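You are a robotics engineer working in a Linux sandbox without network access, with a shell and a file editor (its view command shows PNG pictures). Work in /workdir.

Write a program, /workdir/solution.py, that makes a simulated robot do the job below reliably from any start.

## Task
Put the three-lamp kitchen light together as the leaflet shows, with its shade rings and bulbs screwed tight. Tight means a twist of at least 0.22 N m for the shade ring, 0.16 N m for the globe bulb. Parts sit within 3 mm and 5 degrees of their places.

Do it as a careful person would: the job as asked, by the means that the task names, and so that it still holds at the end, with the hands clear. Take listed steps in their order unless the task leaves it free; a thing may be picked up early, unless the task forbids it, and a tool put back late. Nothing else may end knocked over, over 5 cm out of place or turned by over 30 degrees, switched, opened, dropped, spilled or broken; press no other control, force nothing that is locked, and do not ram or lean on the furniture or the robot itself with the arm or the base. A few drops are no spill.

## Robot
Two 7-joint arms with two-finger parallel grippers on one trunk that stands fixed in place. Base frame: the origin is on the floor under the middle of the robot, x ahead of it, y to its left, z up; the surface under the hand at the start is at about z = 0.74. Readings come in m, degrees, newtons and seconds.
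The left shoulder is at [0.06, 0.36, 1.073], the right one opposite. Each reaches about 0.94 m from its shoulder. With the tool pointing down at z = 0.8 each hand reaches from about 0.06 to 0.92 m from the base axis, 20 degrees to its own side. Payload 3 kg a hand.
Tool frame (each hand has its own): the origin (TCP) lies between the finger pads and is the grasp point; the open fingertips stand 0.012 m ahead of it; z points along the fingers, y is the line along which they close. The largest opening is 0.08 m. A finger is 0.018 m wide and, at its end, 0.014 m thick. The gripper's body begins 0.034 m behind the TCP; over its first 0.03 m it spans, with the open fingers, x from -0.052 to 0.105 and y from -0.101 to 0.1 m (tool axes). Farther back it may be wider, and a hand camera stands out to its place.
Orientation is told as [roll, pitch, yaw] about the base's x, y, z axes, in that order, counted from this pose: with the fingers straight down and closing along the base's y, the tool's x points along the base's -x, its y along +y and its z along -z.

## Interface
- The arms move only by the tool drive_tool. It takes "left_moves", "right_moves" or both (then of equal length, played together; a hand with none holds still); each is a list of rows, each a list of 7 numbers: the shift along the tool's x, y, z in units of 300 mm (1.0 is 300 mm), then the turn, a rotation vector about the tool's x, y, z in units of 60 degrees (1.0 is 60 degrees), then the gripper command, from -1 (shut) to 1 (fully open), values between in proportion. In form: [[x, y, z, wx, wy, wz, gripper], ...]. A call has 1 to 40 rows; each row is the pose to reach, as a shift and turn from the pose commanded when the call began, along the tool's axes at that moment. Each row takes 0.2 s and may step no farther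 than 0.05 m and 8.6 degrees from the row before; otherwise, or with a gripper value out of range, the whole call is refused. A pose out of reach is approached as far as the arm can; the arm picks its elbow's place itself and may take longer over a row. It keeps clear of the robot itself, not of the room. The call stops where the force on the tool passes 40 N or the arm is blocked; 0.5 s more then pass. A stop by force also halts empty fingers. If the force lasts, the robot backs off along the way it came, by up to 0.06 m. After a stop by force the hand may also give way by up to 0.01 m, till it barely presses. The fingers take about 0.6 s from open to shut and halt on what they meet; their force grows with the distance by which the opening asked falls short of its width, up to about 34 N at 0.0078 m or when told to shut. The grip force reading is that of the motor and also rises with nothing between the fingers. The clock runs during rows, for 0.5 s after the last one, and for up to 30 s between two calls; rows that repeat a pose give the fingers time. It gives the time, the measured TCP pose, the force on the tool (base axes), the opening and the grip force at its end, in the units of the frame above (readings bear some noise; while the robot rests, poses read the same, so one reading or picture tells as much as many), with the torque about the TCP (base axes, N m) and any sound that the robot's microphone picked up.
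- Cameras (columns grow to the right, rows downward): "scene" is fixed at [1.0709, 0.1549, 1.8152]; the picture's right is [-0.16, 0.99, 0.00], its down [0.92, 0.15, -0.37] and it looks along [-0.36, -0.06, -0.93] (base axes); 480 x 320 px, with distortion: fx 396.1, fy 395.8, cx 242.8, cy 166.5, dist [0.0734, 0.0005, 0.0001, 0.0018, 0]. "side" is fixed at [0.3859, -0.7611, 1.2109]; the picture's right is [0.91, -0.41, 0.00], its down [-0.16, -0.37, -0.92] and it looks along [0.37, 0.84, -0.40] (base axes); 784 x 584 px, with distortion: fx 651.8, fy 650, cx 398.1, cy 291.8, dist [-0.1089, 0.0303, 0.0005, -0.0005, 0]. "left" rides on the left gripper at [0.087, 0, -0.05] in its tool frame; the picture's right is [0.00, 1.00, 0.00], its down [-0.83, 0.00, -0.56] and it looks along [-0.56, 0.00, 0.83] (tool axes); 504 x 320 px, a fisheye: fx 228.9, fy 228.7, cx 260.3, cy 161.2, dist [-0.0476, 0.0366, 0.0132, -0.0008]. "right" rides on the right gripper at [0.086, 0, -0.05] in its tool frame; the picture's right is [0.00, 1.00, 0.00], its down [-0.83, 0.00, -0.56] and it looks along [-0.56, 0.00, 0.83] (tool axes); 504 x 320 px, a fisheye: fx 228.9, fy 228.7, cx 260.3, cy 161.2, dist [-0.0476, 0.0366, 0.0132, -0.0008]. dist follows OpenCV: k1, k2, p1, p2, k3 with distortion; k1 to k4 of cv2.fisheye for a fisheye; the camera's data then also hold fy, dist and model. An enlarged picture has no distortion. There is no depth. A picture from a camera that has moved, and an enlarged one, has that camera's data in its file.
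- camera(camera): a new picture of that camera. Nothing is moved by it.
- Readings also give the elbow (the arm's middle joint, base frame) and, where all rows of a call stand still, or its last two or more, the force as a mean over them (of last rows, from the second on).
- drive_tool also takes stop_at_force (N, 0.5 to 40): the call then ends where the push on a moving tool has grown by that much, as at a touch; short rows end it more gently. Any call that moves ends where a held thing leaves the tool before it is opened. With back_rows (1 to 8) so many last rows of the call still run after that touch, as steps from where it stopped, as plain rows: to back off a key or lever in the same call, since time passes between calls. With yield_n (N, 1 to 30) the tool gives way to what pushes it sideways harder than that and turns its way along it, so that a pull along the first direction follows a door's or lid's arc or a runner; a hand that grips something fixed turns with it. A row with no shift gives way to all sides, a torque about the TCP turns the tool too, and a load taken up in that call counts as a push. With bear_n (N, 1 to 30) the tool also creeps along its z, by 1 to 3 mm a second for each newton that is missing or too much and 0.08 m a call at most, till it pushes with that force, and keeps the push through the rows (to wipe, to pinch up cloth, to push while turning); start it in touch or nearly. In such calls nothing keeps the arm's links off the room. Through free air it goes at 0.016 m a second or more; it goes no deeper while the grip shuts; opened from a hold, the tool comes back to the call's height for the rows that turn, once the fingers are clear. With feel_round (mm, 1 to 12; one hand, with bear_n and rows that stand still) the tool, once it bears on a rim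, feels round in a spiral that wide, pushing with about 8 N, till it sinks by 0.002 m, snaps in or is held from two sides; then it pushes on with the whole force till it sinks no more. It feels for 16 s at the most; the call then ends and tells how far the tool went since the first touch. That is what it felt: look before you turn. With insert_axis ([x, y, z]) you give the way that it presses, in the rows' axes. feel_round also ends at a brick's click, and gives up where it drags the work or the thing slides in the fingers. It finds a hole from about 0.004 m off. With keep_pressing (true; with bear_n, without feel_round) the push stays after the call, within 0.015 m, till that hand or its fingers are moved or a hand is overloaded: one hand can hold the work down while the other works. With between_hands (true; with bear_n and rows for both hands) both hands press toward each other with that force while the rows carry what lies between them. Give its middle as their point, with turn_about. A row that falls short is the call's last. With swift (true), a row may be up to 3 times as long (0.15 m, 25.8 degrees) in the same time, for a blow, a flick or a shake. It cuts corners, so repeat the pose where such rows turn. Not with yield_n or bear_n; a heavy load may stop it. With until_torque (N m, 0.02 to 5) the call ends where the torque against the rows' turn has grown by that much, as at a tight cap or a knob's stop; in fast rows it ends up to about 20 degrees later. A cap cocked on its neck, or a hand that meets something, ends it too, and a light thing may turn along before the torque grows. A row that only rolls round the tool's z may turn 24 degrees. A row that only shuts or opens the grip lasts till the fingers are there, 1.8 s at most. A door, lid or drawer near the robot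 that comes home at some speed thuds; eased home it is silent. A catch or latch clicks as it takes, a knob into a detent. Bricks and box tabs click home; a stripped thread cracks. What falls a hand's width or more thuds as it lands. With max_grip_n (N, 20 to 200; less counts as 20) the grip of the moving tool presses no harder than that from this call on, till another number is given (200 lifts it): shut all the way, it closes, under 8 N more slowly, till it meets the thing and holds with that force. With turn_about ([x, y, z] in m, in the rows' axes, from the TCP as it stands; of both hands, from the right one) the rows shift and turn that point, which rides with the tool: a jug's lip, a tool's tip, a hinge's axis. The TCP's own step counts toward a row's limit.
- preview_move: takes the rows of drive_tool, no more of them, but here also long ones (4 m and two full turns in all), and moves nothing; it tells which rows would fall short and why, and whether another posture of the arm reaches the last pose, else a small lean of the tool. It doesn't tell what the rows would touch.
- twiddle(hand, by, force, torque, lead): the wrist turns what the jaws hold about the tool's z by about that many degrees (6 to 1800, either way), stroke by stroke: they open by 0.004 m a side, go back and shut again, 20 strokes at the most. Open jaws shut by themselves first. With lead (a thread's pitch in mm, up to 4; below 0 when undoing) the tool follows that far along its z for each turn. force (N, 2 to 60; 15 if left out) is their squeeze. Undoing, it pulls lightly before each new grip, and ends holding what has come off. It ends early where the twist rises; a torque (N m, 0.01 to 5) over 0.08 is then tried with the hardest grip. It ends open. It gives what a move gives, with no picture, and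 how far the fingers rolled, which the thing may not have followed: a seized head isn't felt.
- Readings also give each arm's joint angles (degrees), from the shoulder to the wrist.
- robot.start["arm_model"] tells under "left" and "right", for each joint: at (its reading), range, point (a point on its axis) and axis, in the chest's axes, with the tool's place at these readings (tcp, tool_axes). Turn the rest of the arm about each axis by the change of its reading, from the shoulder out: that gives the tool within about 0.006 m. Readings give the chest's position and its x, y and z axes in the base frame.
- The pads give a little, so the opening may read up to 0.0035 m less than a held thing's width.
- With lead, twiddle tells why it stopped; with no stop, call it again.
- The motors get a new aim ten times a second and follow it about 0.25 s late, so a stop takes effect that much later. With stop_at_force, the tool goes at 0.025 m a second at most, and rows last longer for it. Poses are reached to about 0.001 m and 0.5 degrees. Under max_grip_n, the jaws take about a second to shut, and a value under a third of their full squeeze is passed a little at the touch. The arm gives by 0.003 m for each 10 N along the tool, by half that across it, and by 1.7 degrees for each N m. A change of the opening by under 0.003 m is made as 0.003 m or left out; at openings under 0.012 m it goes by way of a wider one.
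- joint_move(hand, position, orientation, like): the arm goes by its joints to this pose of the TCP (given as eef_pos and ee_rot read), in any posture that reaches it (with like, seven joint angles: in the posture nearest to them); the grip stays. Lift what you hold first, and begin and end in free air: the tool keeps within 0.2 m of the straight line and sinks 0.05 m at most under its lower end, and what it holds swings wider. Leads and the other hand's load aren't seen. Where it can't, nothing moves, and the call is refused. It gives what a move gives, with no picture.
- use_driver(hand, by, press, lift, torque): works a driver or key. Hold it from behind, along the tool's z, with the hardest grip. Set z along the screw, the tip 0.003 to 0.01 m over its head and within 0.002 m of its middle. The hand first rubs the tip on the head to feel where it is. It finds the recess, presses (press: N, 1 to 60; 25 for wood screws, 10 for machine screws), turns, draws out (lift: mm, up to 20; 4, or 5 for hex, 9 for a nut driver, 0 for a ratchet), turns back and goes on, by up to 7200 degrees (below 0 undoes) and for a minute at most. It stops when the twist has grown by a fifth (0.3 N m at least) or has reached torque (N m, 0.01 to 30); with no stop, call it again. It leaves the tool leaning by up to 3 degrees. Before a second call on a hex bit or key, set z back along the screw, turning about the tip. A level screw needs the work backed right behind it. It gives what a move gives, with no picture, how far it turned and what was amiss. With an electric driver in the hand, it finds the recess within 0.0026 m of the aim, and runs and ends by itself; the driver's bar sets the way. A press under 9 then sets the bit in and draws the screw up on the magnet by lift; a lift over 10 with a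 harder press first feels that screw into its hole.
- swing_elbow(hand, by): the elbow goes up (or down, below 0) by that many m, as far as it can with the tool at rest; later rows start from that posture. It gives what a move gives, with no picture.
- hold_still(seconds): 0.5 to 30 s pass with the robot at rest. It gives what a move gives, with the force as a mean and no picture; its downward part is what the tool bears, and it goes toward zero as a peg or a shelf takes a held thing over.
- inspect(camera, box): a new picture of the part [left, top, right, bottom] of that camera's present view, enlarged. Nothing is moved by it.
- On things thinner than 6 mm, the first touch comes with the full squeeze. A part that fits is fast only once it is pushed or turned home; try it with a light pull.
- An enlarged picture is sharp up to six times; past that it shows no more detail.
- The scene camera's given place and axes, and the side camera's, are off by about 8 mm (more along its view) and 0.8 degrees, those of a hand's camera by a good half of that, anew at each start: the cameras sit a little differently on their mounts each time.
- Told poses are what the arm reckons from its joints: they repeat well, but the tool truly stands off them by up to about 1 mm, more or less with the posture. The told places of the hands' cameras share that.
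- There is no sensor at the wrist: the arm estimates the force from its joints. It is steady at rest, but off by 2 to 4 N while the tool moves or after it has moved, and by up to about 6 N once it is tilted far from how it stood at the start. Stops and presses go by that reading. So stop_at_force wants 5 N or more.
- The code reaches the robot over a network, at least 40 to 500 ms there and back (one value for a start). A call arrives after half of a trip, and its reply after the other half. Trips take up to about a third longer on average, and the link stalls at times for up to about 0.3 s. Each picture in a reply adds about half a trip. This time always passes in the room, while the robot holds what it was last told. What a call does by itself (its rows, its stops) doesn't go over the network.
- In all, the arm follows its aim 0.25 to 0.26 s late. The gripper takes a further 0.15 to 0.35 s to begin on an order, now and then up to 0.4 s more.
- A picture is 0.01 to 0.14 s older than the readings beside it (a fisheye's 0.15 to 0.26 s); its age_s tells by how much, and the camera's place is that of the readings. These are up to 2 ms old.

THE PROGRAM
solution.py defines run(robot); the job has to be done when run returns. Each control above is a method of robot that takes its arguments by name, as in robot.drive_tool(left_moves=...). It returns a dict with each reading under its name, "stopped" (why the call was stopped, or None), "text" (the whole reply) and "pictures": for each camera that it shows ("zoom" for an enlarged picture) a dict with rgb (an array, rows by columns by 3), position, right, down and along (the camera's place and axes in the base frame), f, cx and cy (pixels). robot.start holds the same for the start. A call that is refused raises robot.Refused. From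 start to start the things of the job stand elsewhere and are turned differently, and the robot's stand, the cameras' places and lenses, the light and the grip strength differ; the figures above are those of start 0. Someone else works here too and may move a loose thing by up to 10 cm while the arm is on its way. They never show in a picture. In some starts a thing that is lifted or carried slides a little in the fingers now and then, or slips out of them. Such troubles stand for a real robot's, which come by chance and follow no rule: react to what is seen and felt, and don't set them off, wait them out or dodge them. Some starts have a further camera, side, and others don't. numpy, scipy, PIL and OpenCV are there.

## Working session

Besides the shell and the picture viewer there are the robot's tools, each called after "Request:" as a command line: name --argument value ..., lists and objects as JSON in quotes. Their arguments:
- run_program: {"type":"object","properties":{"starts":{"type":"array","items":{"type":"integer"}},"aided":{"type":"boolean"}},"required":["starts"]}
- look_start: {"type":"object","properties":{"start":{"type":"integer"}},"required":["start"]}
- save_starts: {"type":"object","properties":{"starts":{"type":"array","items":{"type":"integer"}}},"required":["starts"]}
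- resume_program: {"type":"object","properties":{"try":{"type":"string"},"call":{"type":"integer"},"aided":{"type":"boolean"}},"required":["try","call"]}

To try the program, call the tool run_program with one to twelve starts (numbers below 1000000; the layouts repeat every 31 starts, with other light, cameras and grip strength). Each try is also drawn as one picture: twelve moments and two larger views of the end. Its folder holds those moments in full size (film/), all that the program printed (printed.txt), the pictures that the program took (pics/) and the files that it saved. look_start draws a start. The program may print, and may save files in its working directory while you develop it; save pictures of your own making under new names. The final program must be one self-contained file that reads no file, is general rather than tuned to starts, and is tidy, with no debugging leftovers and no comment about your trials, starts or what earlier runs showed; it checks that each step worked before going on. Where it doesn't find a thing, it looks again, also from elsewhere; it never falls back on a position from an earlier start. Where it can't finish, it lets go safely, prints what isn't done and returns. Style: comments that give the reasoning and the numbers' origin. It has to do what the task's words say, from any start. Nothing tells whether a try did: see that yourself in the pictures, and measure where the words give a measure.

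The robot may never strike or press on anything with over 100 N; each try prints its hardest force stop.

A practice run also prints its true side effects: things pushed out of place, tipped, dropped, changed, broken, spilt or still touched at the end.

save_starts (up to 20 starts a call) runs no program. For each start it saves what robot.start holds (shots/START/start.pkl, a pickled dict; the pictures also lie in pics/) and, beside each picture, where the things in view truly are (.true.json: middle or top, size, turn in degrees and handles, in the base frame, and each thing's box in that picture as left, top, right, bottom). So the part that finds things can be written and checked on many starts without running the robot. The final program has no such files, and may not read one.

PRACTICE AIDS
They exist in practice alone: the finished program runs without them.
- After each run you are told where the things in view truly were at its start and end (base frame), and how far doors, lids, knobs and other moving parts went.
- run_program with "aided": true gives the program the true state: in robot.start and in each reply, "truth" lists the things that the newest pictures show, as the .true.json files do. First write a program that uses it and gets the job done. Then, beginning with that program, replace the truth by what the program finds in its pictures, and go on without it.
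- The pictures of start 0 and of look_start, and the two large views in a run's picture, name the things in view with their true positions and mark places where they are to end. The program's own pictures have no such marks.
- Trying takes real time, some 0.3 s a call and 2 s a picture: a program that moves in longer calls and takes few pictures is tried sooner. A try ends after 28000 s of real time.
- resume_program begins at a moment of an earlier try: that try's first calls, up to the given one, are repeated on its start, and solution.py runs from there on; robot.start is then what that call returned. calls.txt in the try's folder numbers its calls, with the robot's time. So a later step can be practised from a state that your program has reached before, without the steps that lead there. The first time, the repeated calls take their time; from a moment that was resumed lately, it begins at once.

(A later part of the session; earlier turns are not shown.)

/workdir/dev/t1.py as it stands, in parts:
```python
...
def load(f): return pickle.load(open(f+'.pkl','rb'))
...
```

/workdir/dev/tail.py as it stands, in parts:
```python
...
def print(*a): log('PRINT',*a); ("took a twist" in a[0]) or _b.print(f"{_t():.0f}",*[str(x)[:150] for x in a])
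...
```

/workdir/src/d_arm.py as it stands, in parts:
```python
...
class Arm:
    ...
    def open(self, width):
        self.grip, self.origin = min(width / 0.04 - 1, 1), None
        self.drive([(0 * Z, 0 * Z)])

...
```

```bash
cd /workdir && grep -h "out of reach\|too close\|short by" runs/017*/log.txt | sed -e 's/.*hand out of reach, approached as far as the arm can: //' | sed -e 's/row [0-9]* (row [0-9]*: //' | cut -c1-110 | sort | uniq -c | sort -rn | head -20; grep -c "short by" runs/017*/log.txt; grep -E " c[0-9]+ r " runs/017_start30/log.txt | cut -c1-120 | head -60
```

```text
      7 joint 1 at its end (1 is at the shoulder); short by 0.006 m and 1.0 degrees)
      4 the arm is stretched; short by 0.003 m and 0.0 degrees)
      2 joint 1 at its end (1 is at the shoulder); short by 0.011 m and 0.0 degrees)
      2 joint 1 at its end (1 is at the shoulder); short by 0.005 m and 1.0 degrees)
      1 the arm is stretched; short by 0.004 m and 0.0 degrees)
      1 joint 1 at its end (1 is at the shoulder); short by 0.025 m and 2.0 degrees)
      1 joint 1 at its end (1 is at the shoulder); short by 0.024 m and 3.0 degrees)
      1 joint 1 at its end (1 is at the shoulder); short by 0.024 m and 2.0 degrees)
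      1 joint 1 at its end (1 is at the shoulder); short by 0.023 m and 2.0 degrees)
      1 joint 1 at its end (1 is at the shoulder); short by 0.022 m and 2.0 degrees)
      1 joint 1 at its end (1 is at the shoulder); short by 0.015 m and 0.0 degrees)
      1 joint 1 at its end (1 is at the shoulder); short by 0.006 m and 0.0 degrees)
runs/017_start108/log.txt:0
runs/017_start110/log.txt:0
runs/017_start112/log.txt:0
runs/017_start116/log.txt:5
runs/017_start16/log.txt:0
runs/017_start25/log.txt:0
runs/017_start26/log.txt:0
runs/017_start29/log.txt:0
runs/017_start30/log.txt:18
runs/017_start93/log.txt:0
runs/017_start94/log.txt:0
runs/017_start95/log.txt:0
   0.0   c1 r n11  [469.8 -500.2 1050.4] [0.2 -0.1 -18.9] j7 3.4 F [0.6 0.7 -1.2] Tz 0.17 w 79.9 0.0  
 123.8   c74 r n20  [749.0 -15.6 933.9] [0.0 0.4 26.5] j7 3.1 F [0.4 0.6 0.7] Tz 0.03 w 79.9 0.0  
 128.4   c76 r n13  [748.3 -18.3 889.8] [0.1 0.1 -43.7] j7 69.0 F [-0.9 -0.8 1.8] Tz 0.11 w 79.9 0.1  
 131.9   c78 r n6  [725.9 3.1 984.8] [0.0 0.1 -43.6] j7 71.3 F [0.2 1.2 -0.1] Tz 0.05 w 79.9 0.0  
 134.0   c80 r n13  [775.6 -71.6 904.2] [-0.1 0.1 26.4] j7 -1.6 F [0.7 0.7 2.0] Tz 0.12 w 79.9 0.1  
 137.4   c82 r n7  [694.2 22.2 894.9] [-0.1 0.1 26.4] j7 8.4 F [0.1 -0.1 0.2] Tz 0.21 w 79.9 0.1  
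 139.7   c84 r n13  [748.6 -18.1 889.8] [0.0 0.1 96.4] j7 -62.7 F [-0.9 1.3 0.8] Tz 0.18 w 79.9 0.0  
 143.1   c86 r n6  [743.4 22.3 975.7] [0.0 0.1 96.4] j7 -61.5 F [0.0 0.0 0.2] Tz 0.18 w 79.9 0.1  
 145.1   c88 r n18  [852.7 -288.2 808.7] [-2.1 -0.1 95.2] j7 -84.7 F [-0.3 0.7 1.6] Tz 0.04 w 20.0 0.2  
 149.6   c90 r n1  [852.8 -288.2 808.8] [-2.1 -0.1 95.1] j7 -84.7 F [-0.3 0.6 1.6] Tz 0.04 w 35.9 0.1  
 150.7   c91 r n7  [852.8 -288.1 940.0] [-2.2 -0.1 95.2] j7 -85.3 F [-0.1 0.9 -0.1] Tz 0.06 w 35.9 0.0  
 152.7   c92 r n4  [852.6 -288.0 940.2] [0.1 -2.3 10.3] j7 -4.2 F [0.2 1.1 1.1] Tz 0.15 w 35.9 0.1  
 154.1   c93 r n14  [469.8 -500.7 1049.4] [0.2 0.0 -18.6] j7 1.8 F [-0.1 0.9 0.0] Tz 0.03 w 35.9 0.1  
 173.6   c105 r n7  [470.6 -500.2 1049.7] [0.2 0.2 144.5] j7 -153.5 F [-0.8 0.0 0.2] Tz 0.03 w 20.0 0.0  
 175.6   c106 r n19  [808.1 -348.1 809.9] [-0.1 0.0 161.8] j7 -168.3 F [-1.0 -0.5 -0.2] Tz 0.02 w 20.0 0.1  
 180.0   c108 r n4  [810.9 -344.9 810.3] [-0.1 0.0 161.8] j7 -167.9 F [-0.9 -0.2 -0.3] Tz 0.01 w 20.0 0.0  
 181.5   c109 r n5 {'stop_at_force': 7} [810.3 -344.7 775.4] [-0.1 0.0 162.3] j7 -168.2 F [0.4 -0.5 1.2] Tz 0.04 w 20.0 
 183.7   c110 r n1 {'max_grip_n': 200} [810.3 -344.6 775.5] [-0.1 0.0 162.4] j7 -168.3 F [0.1 -0.3 1.2] Tz 0.07 w 3.8 35
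 184.9   c111 r n8  [809.9 -344.6 939.9] [0.1 0.0 162.3] j7 -167.1 F [0.2 0.2 -0.9] Tz -0.05 w 3.8 36.0  
 187.1   c112 r n4  [810.2 -344.1 939.5] [0.1 -0.1 77.8] j7 -87.5 F [0.6 1.5 -0.5] Tz 0.05 w 3.8 36.3  
 188.7   c113 r n13  [651.5 18.0 939.3] [0.0 0.1 116.4] j7 -92.0 F [-1.4 0.1 -1.7] Tz 0.1 w 3.8 36.0  
 191.9   c116 r n10  [687.7 -46.4 888.3] [0.0 0.1 116.4] j7 -99.4 F [0.3 1.2 -0.6] Tz 0.12 w 3.8 36.2  
 194.8   c117 r n5 {'stop_at_force': 7} [687.3 -46.0 865.0] [-0.1 0.1 116.4] j7 -99.6 F [-0.9 0.9 0.5] Tz 0.06 w 3.8 36.
 196.6   c118 r n1  [687.3 -46.0 865.0] [-0.1 0.1 116.4] j7 -99.7 F [-0.7 0.9 0.8] Tz 0.06 w 19.7 0.0  
 197.8   c119 r n5  [687.2 -46.4 902.4] [-0.1 0.1 116.4] j7 -98.8 F [1.0 0.9 -1.3] Tz 0.02 w 19.7 0.1  
 199.3   c121 r n5  [687.5 -45.9 940.0] [-0.1 0.1 116.4] j7 -98.6 F [-0.5 0.2 0.5] Tz 0.08 w 19.7 0.0  
 201.1   c122 r n5  [687.1 -46.7 940.2] [-0.1 -0.1 17.4] j7 -6.4 F [0.5 0.6 0.0] Tz 0.02 w 19.7 0.1  
 202.7   c123 r n16  [470.1 -499.8 1050.8] [-0.2 -0.1 -18.6] j7 24.3 F [0.7 1.9 0.2] Tz 0.07 w 19.7 0.0  
 226.5   c137 r n1  [470.3 -499.5 1050.8] [0.0 0.0 -18.9] j7 24.3 F [0.8 0.7 0.6] Tz 0.12 w 19.7 0.1  
 248.7   c151 r n1  [470.5 -499.8 1049.4] [0.0 0.0 -18.9] j7 24.2 F [0.4 1.8 0.6] Tz 0.16 w 19.7 0.1  
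 350.0   c208 r n1  [470.5 -499.8 1049.4] [0.0 0.0 -18.9] j7 24.1 F [0.5 0.0 0.4] Tz 0.07 w 19.7 0.2  
 434.6   c251 r n1  [470.5 -499.8 1049.4] [0.0 0.0 -18.9] j7 23.9 F [0.5 -0.7 1.0] Tz 0.11 w 19.7 0.0  
 511.9   c288 r n1  [470.5 -499.8 1049.4] [0.0 0.0 -18.9] j7 23.7 F [-0.6 1.4 0.7] Tz 0.15 w 19.7 0.0  
 601.7   c335 r n18  [706.4 -293.5 850.6] [-0.1 0.0 53.8] j7 -20.1 F [-1.1 -0.4 0.1] Tz 0.05 w 62.1 0.1  
 606.0   c337 r n5 {'stop_at_force': 7} [706.1 -291.0 797.7] [-0.1 0.0 53.8] j7 -17.9 F [0.4 1.3 0.1] Tz 0.14 w 62.1 0.1
 609.1   c338 r n1 {'max_grip_n': 22} [706.1 -291.0 797.8] [-0.1 0.0 53.8] j7 -17.9 F [0.4 1.2 0.1] Tz 0.14 w 46.2 20.7 
 611.1   c339 r n16  [744.0 -53.9 939.8] [0.0 0.1 30.3] j7 20.5 F [0.1 -0.8 0.2] Tz 0.07 w 47.0 23.0  right hand out of 
 614.7   c340 r n5  [743.9 -53.9 940.2] [0.1 0.0 30.4] j7 20.5 F [0.1 -0.8 0.3] Tz 0.05 w 47.0 22.5  right hand out of r
 615.5   c341 r n5  [743.9 -52.9 940.3] [0.1 0.0 29.9] j7 21.0 F [0.1 -1.0 0.3] Tz 0.08 w 47.0 22.7  right hand out of r
 616.2   c342 r n16  [705.6 -292.0 821.5] [0.2 -0.1 54.0] j7 -9.5 F [0.6 0.7 1.3] Tz 0.08 w 47.0 23.2  
 620.0   c343 r n5 {'stop_at_force': 7} [706.1 -291.3 797.7] [0.1 -0.1 54.0] j7 -9.4 F [-0.5 0.2 2.4] Tz 0.05 w 47.0 23.
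 621.9   c344 r n1  [706.3 -291.3 796.3] [0.1 -0.1 54.0] j7 -9.4 F [0.1 0.5 0.6] Tz 0.08 w 62.9 0.0  
 623.0   c345 r n19  [468.9 -499.4 1049.2] [0.1 -0.3 -19.0] j7 47.0 F [0.7 0.2 -1.1] Tz 0.16 w 62.9 0.1  
 642.8   c353 r n5  [468.7 -499.5 1049.1] [-0.2 -0.2 76.4] j7 -44.7 F [-0.5 -0.2 0.8] Tz 0.07 w 62.9 0.0  
 644.4   c354 r n17  [705.8 -294.4 850.5] [-0.3 0.0 53.7] j7 -9.3 F [-0.2 1.4 2.0] Tz 0.2 w 62.9 0.0  
 648.4   c356 r n4  [706.1 -291.7 850.6] [-0.3 0.0 53.7] j7 -9.1 F [-0.4 0.3 1.4] Tz 0.16 w 62.9 0.0  
 649.9   c357 r n5 {'stop_at_force': 7} [706.2 -291.3 797.0] [0.1 0.3 53.7] j7 -9.0 F [-0.3 0.9 0.3] Tz 0.18 w 62.9 0.1 
 652.8   c358 r n1 {'max_grip_n': 22} [706.2 -291.3 797.0] [0.1 0.3 53.6] j7 -9.0 F [-0.2 0.9 0.3] Tz 0.17 w 47.0 21.2  
 654.6   c359 r n16  [743.2 -52.5 940.5] [0.0 0.0 30.1] j7 20.9 F [1.1 1.1 -0.3] Tz 0.11 w 47.0 21.7  right hand out of 
 658.1   c360 r n5  [743.2 -52.9 940.7] [0.0 -0.1 30.2] j7 20.9 F [0.8 1.0 -0.2] Tz 0.1 w 47.0 21.9  right hand out of r
 658.9   c361 r n5  [742.2 -52.1 940.6] [0.0 -0.1 30.2] j7 21.1 F [0.2 1.0 -0.6] Tz 0.06 w 47.0 21.6  right hand out of 
 659.7   c362 r n16  [705.3 -291.2 821.9] [0.2 -0.3 53.6] j7 -9.0 F [0.0 -0.1 0.5] Tz 0.08 w 47.0 21.1  
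 663.5   c363 r n5 {'stop_at_force': 7} [705.4 -290.8 797.3] [0.2 -0.3 53.6] j7 -8.9 F [-0.7 0.6 2.1] Tz 0.06 w 47.0 21.
 665.3   c364 r n1  [705.4 -290.8 797.3] [-0.1 0.1 53.6] j7 -8.7 F [-0.6 0.0 1.5] Tz 0.02 w 62.9 0.1  
 666.5   c365 r n19  [469.9 -499.7 1049.4] [0.1 -0.1 -18.9] j7 47.3 F [0.8 0.5 0.4] Tz 0.12 w 62.9 0.1  
 686.1   c373 r n5  [469.9 -499.9 1049.5] [-0.1 0.1 76.8] j7 -44.8 F [0.7 0.9 1.5] Tz 0.09 w 62.9 0.1  
 687.7   c374 r n17  [706.5 -294.4 851.0] [0.2 -0.1 53.5] j7 -9.4 F [-0.8 0.1 1.3] Tz 0.07 w 62.9 0.0  
 691.7   c376 r n4  [706.4 -290.5 851.0] [0.2 -0.1 53.5] j7 -9.1 F [-0.1 -0.4 0.4] Tz 0.11 w 62.9 0.1  
 693.2   c377 r n5 {'stop_at_force': 7} [706.2 -291.0 797.4] [0.1 0.1 53.9] j7 -9.2 F [-0.8 1.2 0.2] Tz 0.05 w 62.9 0.0 
 696.1   c378 r n1 {'max_grip_n': 22} [706.3 -291.0 797.5] [0.1 0.1 53.9] j7 -9.2 F [-0.8 1.1 0.2] Tz 0.06 w 47.0 21.4  
```

```bash
cd /workdir && python3 - <<'E'
import pickle,numpy as np
S=pickle.load(open('shots/30/start.pkl','rb'))
for h in('left','right'):
    m=S['arm_model'][h]
    for k in m: print(h,k,np.round(m[k],3).tolist())
E
grep -E " c[0-9]+ [rl] " runs/017_start30/log.txt | tail -12 | cut -c1-300; for s in 93 116 110 108 30 95 25 26 29 112 16 94; do echo $s R: $(grep -E " c[0-9]+ r .*\[4[67].\.. -[45]..\.. 10[45]" runs/017_start$s/log.txt | sed -e 's/.*j7 //; s/ F.*//' | uniq | tr '\n' ' ') L: $(grep -E " c[0-9]+ l .*\[4[67].\.. [45]..\.. 10[45]" runs/017_start$s/log.txt | sed -e 's/.*j7 //; s/ F.*//' | uniq| tr '\n' ' '); done
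```

```text
left at [20.62, -4.96, 5.05, 129.94, 0.52, 55.04, 25.36]
left range [[-164.0, 164.0], [-99.0, 99.0], [-164.0, 164.0], [6.0, 174.0], [-164.0, 164.0], [-33.0, 179.0], [-209.0, 119.0]]
left point [[0.06, 0.36, 0.0], [0.06, 0.36, 0.0], [0.034, 0.37, 0.315], [0.108, 0.334, 0.322], [0.435, 0.178, 0.169], [0.435, 0.178, 0.169], [0.515, 0.141, 0.062]]
left axis [[0.0, 0.0, -1.0], [0.352, 0.936, 0.0], [0.081, -0.03, -0.996], [0.433, 0.901, 0.008], [-0.74, 0.351, 0.574], [0.428, 0.904, 0.0], [0.0, -0.0, 1.0]]
 787.4   c420 r n5  [741.7 -51.1 939.8] [-0.1 -0.3 30.1] j7 21.4 F [0.0 1.3 -0.1] Tz 0.0 w 47.0 21.7  right hand out of reach, approached as far as the arm can: row 1 (row 1: joint 1 at its end (1 is at the shoulder); short by 0.005 m and 1.0 degrees)
 788.2   c421 r n16  [703.2 -287.6 822.3] [0.1 0.2 53.9] j7 -8.8 F [0.0 0.2 -0.4] Tz 0.01 w 47.0 21.2  
 792.0   c422 r n5 {'stop_at_force': 7} [703.3 -287.6 797.4] [0.1 0.2 53.9] j7 -8.7 F [-0.9 0.6 1.0] Tz 0.12 w 47.0 22.0  
 793.8   c423 r n1  [703.3 -287.6 797.4] [0.1 0.2 53.9] j7 -8.7 F [-0.9 0.6 1.2] Tz 0.1 w 62.9 0.1  
 795.0   c424 r n19  [469.1 -501.3 1049.1] [0.2 -0.2 -18.6] j7 46.6 F [1.0 1.3 0.6] Tz 0.19 w 62.9 0.1  
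 799.4   c425 l n14  [680.3 119.2 1059.6] [-0.2 0.3 0.0] j7 41.5 F [-0.6 2.2 0.9] Tz 0.11 w 79.9 0.0  
 802.9   c427 l n10  [680.2 399.9 1059.9] [0.2 0.1 -0.1] j7 16.5 F [-0.1 -0.3 0.1] Tz 0.09 w 79.9 0.0  
 805.6   c429 l n17  [634.3 -25.1 1059.3] [0.0 0.2 -0.1] j7 63.1 F [-0.5 -0.1 -0.2] Tz 0.04 w 79.9 0.0  left hand out of reach, approached as far as the arm can: row 12 (row 12: joint 1 at its end (1 is at the shoulder); short by 0.015 m and 0.0 degrees)
 808.9   c430 l n7  [634.3 -24.5 1059.4] [0.0 0.2 -0.1] j7 63.0 F [-0.4 0.2 -0.2] Tz 0.06 w 79.9 0.1  left hand out of reach, approached as far as the arm can: row 1 (row 1: joint 1 at its end (1 is at the shoulder); short by 0.011 m and 0.0 degrees)
 809.7   c431 l n7  [634.3 -24.5 1059.5] [0.0 0.2 -0.1] j7 63.0 F [-0.4 0.2 -0.2] Tz 0.06 w 79.9 0.0  left hand out of reach, approached as far as the arm can: row 1 (row 1: joint 1 at its end (1 is at the shoulder); short by 0.011 m and 0.0 degrees)
 810.5   c432 l n16  [469.9 500.1 1050.2] [-0.3 -0.2 18.9] j7 50.0 F [0.6 -0.1 0.3] Tz 0.0 w 79.9 0.0  
 814.2   c433 r n1  [469.4 -500.8 1049.4] [0.2 -0.2 -18.6] j7 46.5 F [0.7 1.0 0.3] Tz 0.16 w 62.9 0.1  
93 R: 3.8 3.0 3.2 6.8 5.0 L: 2.0 -86.0 11.4 11.2 15.6 15.7
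116 R: 3.4 -0.5 0.9 0.2 L: 3.1 -85.9 13.6 12.4
110 R: 2.6 -1.4 -0.9 -0.8 L: 2.4 -86.5 12.3 10.6
108 R: 3.1 3.3 4.3 L: 2.3 -87.2 12.0 11.9
30 R: 3.4 1.8 -153.5 24.3 24.2 24.1 23.9 23.7 47.0 -44.7 47.3 -44.8 47.0 -50.8 46.5 -44.4 46.6 46.5 L: 3.2 3.8 -85.3 16.7 19.8 23.4 28.3 32.6 50.0
95 R: 2.7 -1.1 -3.6 -6.3 -6.8 L: 2.2 3.5 -85.6 17.2 24.7 25.1
25 R: 2.8 -1.9 -1.5 L: 2.3 -86.2 11.3 11.2
26 R: 3.0 -1.8 -2.1 L: 2.9 -86.3 7.0
29 R: 3.9 3.3 3.7 L: 1.5 -86.3 7.0
112 R: 3.1 -0.9 -1.2 -0.7 L: 2.5 -86.3 13.3 14.9 14.8
16 R: 3.5 2.4 -111.8 16.1 16.0 15.8 15.7 15.6 15.8 14.8 L: 1.9 3.4 -85.8 14.1 16.2 16.1
94 R: 3.2 2.8 3.5 L: 1.7 -86.1 6.3Traceback (most recent call last):
  File "<stdin>", line 5, in <module>
    return _wrapfunc(a, 'round', decimals=decimals, out=out)
    return _wrapit(obj, method, *args, **kwds)
    result = getattr(arr, method)(*args, **kwds)
numpy._core._exceptions._UFuncOutputCastingError: Cannot cast ufunc 'multiply' output from dtype('float64') to dtype('bool') with casting rule 'same_kind'
```

```bash
cd /workdir; ls; wc -l src/*.py; cat src/a_head.py src/d_arm.py
```

```text
__pycache__
dev
old
pics
runs
shots
solution.py
src
start0
tmp
   42 src/a_head.py
  167 src/b_see.py
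   82 src/c_find.py
  231 src/d_arm.py
  165 src/e_plan.py
  441 src/f_job.py
 1128 total
"""Assemble the three-lamp kitchen light: sleeves, shades, shade rings, bulbs."""
import itertools
from collections import namedtuple

import cv2
import numpy as np
from scipy.ndimage import gaussian_filter1d, maximum_filter
from scipy.optimize import least_squares
from scipy.spatial.transform import Rotation

X, Y, Z = np.eye(3)
MM = 0.001
TABLE = 0.74
SOCKET_TOP = TABLE + 0.105


def unit(v):
    return v / np.maximum(np.linalg.norm(v, axis=-1, keepdims=True), 1e-12)


def turn(vector):
    """Rotation matrix of a rotation vector in degrees."""
    return Rotation.from_rotvec(vector, degrees=True).as_matrix()


def spin_between(a, b):
    """The rotation vector, in degrees and in the axes of a, that turns a into b."""
    return Rotation.from_matrix(a.T @ b).as_rotvec(degrees=True)


def at(place, z):
    return np.array([place[0], place[1], z], float)


def apart(a, b):
    """Distance seen from above."""
    return np.linalg.norm(np.asarray(a)[..., :2] - np.asarray(b)[..., :2], axis=-1)


def angle(a, b):
    return np.degrees(np.arccos(np.clip(a @ b, -1, 1)))


# ---------------------------------------------------------------- moving

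Pose = namedtuple("Pose", "position rotation")
DOWN = np.diag([-1.0, 1.0, -1.0])  # the tool's axes at roll, pitch and yaw 0
REACH = 0.79  # level distance from the shoulder with the tool upright; the arm is straight at 0.805
TRAVEL = 0.94  # the fingertips clear a standing bulb, and what they hold clears sockets and shades
OVERVIEW = 1.06
TOUCH = 7  # N; the force reading is up to 4 N off in motion


class Setback(Exception):
    """A step did not work; it may be tried again after a new look."""


class Arm:
    """One arm with its gripper and its camera."""

    def __init__(self, robot, side, readings):
        self.robot, self.side, self.readings = robot, side, readings
        model = robot.start["arm_model"][side]
        self.shoulder = np.array(readings["chest position"]) + np.array(readings["chest axes"]).T @ model["point"][0]
        self.outward = np.sign(self.shoulder[1])
        # The wrist joint turns the hand against the arm's heading; 20 degrees are kept off its stops.
        self.wrist_sign = -np.sign(np.dot(model["axis"][6], model["tool_axes"][2]))
        self.wrist_range = np.sort(self.wrist_sign * np.array(model["range"][6])) + [20, -20]
        self.lens = robot.start["pictures"][side]
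        self.mount = self.rotation.T @ (self.lens["position"] - self.position)
        self.mount_axes = np.array([self.lens[k] for k in ("right", "down", "along")]) @ self.rotation
        self.mount_turn = np.zeros(3)
        self.calibrated = False
        self.grip = 1.0
        self.aim = Pose(self.position, self.rotation)  # the commanded pose, from which rows count
        self.origin = None  # where it took what it holds

    def reading(self, name):
        return np.array(self.readings[f"{self.side}_{name}"])

    @property
    def position(self):
        return self.reading("eef_pos")

    @property
    def rotation(self):
        return Rotation.from_euler("xyz", self.reading("ee_rot"), degrees=True).as_matrix() @ DOWN

    @property
    def width(self):
        return float(self.reading("gripper_width"))

    @property
    def twist(self):
        """The torque against a clockwise turn, with an offset that drifts by 0.2 N m while the arm moves."""
        return self.reading("ft_torque")[2]

    @property
    def wrist(self):
        return self.wrist_sign * self.reading("joint angles")[6]

    def heading(self, place):
        return np.degrees(np.arctan2(place[1] - self.shoulder[1], place[0] - self.shoulder[0]))

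    def distance(self, place):
        return apart(place, self.shoulder)

    def reaches(self, pose):
        """The wrist lies 0.21 m behind the TCP and can get 0.807 m from the shoulder."""
        return np.linalg.norm(pose.position - 0.21 * pose.rotation[:, 2] - self.shoulder) < 0.802

    def wrists(self):
        """The turns of the wrist to choose a hold from."""
        return np.arange(self.wrist_range[0] + 15, self.wrist_range[1] - 5, 6)

    def within_reach(self, place):
        excess = max(self.distance(place) - REACH, 0)
        return place - excess * unit(at(place - self.shoulder, 0))

    def upright(self, place, wrist=0):
        """The pose with the tool straight down at a place and the wrist turned by that much."""
        return Pose(place, turn((self.heading(place) + wrist) * Z) @ DOWN)

    def levelled(self):
        """The tool's axes with any lean taken out."""
        return turn(np.degrees(np.cross(-self.aim.rotation[:, 2], Z))) @ self.aim.rotation

    def drive(self, rows, **options):
        """Play rows of (shift in m, turn in degrees) along the tool's axes; tells why they stopped."""
        moves = [[*map(float, shift / 0.3), *map(float, spin / 60), float(self.grip)] for shift, spin in rows]
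        reply = self.robot.drive_tool(**{f"{self.side}_moves": moves}, **options)
        self.readings.update(reply)
        # The arm stops up to 1 mm from its aim, anew each time, so readings only pull the reckoning part way.
        shift, spin = rows[-1]
        position, rotation = self.aim.position + self.aim.rotation @ shift, self.aim.rotation @ turn(spin)
        slip, twist = self.position - position, spin_between(rotation, self.rotation)
        gain = 1 if reply["stopped"] or np.linalg.norm(slip) > 0.003 or np.linalg.norm(twist) > 2 else 0.35
        self.aim = Pose(position + gain * slip, rotation @ turn(gain * twist))
        return reply["stopped"]

    def follow(self, poses, speed=0.045, **options):
        """Straight lines through the poses, eased at both ends of each; speed is in m a row."""
        last, path = self.aim, []
        for pose in poses:
            shift, spin = pose.position - last.position, spin_between(last.rotation, pose.rotation)
            size = max(np.linalg.norm(shift) / speed, np.linalg.norm(spin) / (speed * 175))
            if size > 0.05:
                k = np.arange(int(size + 0.7) + 3)
                steps = np.minimum(1, (1 + np.minimum(k, k[::-1])) / 3)
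                path += [Pose(last.position + t * shift, last.rotation @ turn(t * spin))
                         for t in np.cumsum(steps) / steps.sum()]
                last = pose
        path.append(poses[-1])
        for first in range(0, len(path), 40):
            base = self.aim
            stopped = self.drive([(base.rotation.T @ (p.position - base.position), spin_between(base.rotation, p.rotation))
                                  for p in path[first:first + 40]], **options)
            if stopped:
                return stopped
        return None

    def go(self, *poses, within=0.003):
        """Move through free air and make sure of the arrival."""
        goal = poses[-1]
        for _ in range(3):
            error = np.linalg.norm(self.position - goal.position)
            if len(poses) == 1 and error < within and np.linalg.norm(spin_between(self.rotation, goal.rotation)) < 1:
                return
            stopped = self.follow(poses)
            if stopped:
                raise Setback(f"the {self.side} arm was stopped: {stopped}")
            if np.linalg.norm(self.reading("force")) > 1.5 * TOUCH:
                raise Setback(f"the {self.side} hand has met something")
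            poses = [goal]
        if np.linalg.norm(self.position - goal.position) > max(within, 0.004):
            raise Setback(f"the {self.side} arm does not get to its aim")

    def touch(self, pose):
        """Move slowly until the pose or a touch; tells how much of the way was left."""
        for _ in range(2):  # noise can pass for a touch, but hardly twice
            self.follow([pose], stop_at_force=TOUCH)
            rest = np.linalg.norm(self.position - pose.position)
            if rest < 0.002:
                break
        return rest

    def roll(self, degrees, sink=0.0, step=23.5, rest=1, **options):
        """Turn the hand about its axis, clockwise from above, and advance it along the axis."""
        count = int(abs(degrees) / step) + 1
        return self.drive([(sink * t * Z, degrees * t * Z) for t in [*np.arange(1, count + 1) / count, *[1] * rest]],
                          **options)

    def travel(self, pose, height=TRAVEL, **options):
        """Up, across and down to a pose, the way round that the wrist joint allows."""
        yaw = np.degrees(np.arctan2(-pose.rotation[1, 0], -pose.rotation[0, 0]))
        middle = self.wrist_range.mean()
        swing = (yaw - self.heading(pose.position) - middle + 180) % 360 - 180 + middle - self.wrist
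        poses = []
        if apart(pose.position, self.position) > 0.003 or abs(swing) > 5:
            poses.append(Pose(at(self.aim.position, max(height, self.aim.position[2])), self.aim.rotation))
            if abs(swing) > 80:
                self.go(poses.pop())
                self.roll(-swing, rest=0)
            poses.append(Pose(at(pose.position, max(height, pose.position[2])), pose.rotation))
        self.go(*poses, pose, **options)

    def open(self, width):
        self.grip, self.origin = min(width / 0.04 - 1, 1), None
        self.drive([(0 * Z, 0 * Z)])

    def shut(self, force):
        self.grip = -1
        self.drive([(0 * Z, 0 * Z)], max_grip_n=force)

    def park(self):
        """Out of the other arm's way and clear of the table."""
        self.travel(self.upright(np.array([0.47, 0.5 * self.outward, 1.05])), within=0.015)

    def look(self, point=None, radius=None):
        """The camera's whole view, or an enlargement of that radius round a point."""
        rotation = self.rotation
        eye, correction = self.position + rotation @ self.mount, turn(rotation @ self.mount_turn)
        if point is None:
            picture = self.robot.camera(camera=self.side)["pictures"][self.side]
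        else:
            whole = View(self.lens, eye, self.mount_axes @ rotation.T @ correction.T)
            half = np.clip(self.lens["f"] * np.arctan2(radius, np.linalg.norm(point - eye)), 42, 135)
            size = np.array(self.lens["rgb"].shape[1::-1])
            middle = np.clip(whole.project(point), half, size - half)
            box = [int(v) for v in (*(middle - half), *(middle + half))]
            picture = self.robot.inspect(camera=self.side, box=box)["pictures"]["zoom"]
        return View(picture, eye, np.array([picture[k] for k in ("right", "down", "along")]) @ correction.T)

    def calibrate(self, socket):
        """Find how the camera really sits on the hand: seen from all round, a socket must stay put.

        The told mount is some 7 mm off, and a sleeve has 1 mm of play.
        """
        sightings = []
        for wrist, ahead, aside, above in [(0, 0, 0, 0.09), (-70, 0, 0, 0.045), (-70, -0.03, 0, 0.14),
                                           (0, 0, 0.06, 0.06), (0, -0.03, -0.06, 0.05),
                                           (70, 0, 0, 0.045), (70, 0.04, 0, 0.13)]:
            rotation = self.upright(socket, wrist).rotation
            place = self.within_reach(socket + above * Z - rotation @ [ahead, aside, 0])
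            self.travel(Pose(place, rotation), height=SOCKET_TOP + 0.04 if sightings else TRAVEL)
            doubt = 0.024 if sightings else 0.036
            view = self.look(socket, 0.022 + doubt)
            result = search(view, "socket", socket, doubt, depth=0.012)
            if result.support > 0.6:
                sightings.append((result.foot - view.eye, view.eye, self.rotation))
                if len(sightings) == 1:
                    ray = result.foot - view.eye
                    socket = at(result.foot - 0.5 * ray * (result.foot[2] - socket[2]) / ray[2], socket[2])
            elif not sightings:
                break
        if len(sightings) < 5:
            raise Setback(f"the {self.side} camera did not see the socket")

        def misses(x):
            out = [x[3:6] / 5]  # the mount's turn is known to be small
            for ray, eye, rotation in sightings:
                miss = eye + rotation @ x[:3] * MM + turn(rotation @ x[3:6]) @ ray - socket - [*x[6:] * MM, 0]
                out.append((miss - 0.7 * unit(ray) * (miss @ unit(ray))) / MM)  # range is the weaker measure
            return np.concatenate(out)

        solved = least_squares(misses, np.zeros(8), loss="soft_l1", f_scale=0.3)
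        solved = least_squares(misses, solved.x, loss="cauchy", f_scale=0.5)
        if np.sum(np.linalg.norm(solved.fun.reshape(-1, 3)[1:], axis=1) < 0.9) < 5:
            raise Setback(f"the {self.side} camera's views of the socket disagree")
        self.mount = self.mount + solved.x[:3] * MM
        self.mount_turn = self.mount_turn + solved.x[3:6]
        self.calibrated = True
```

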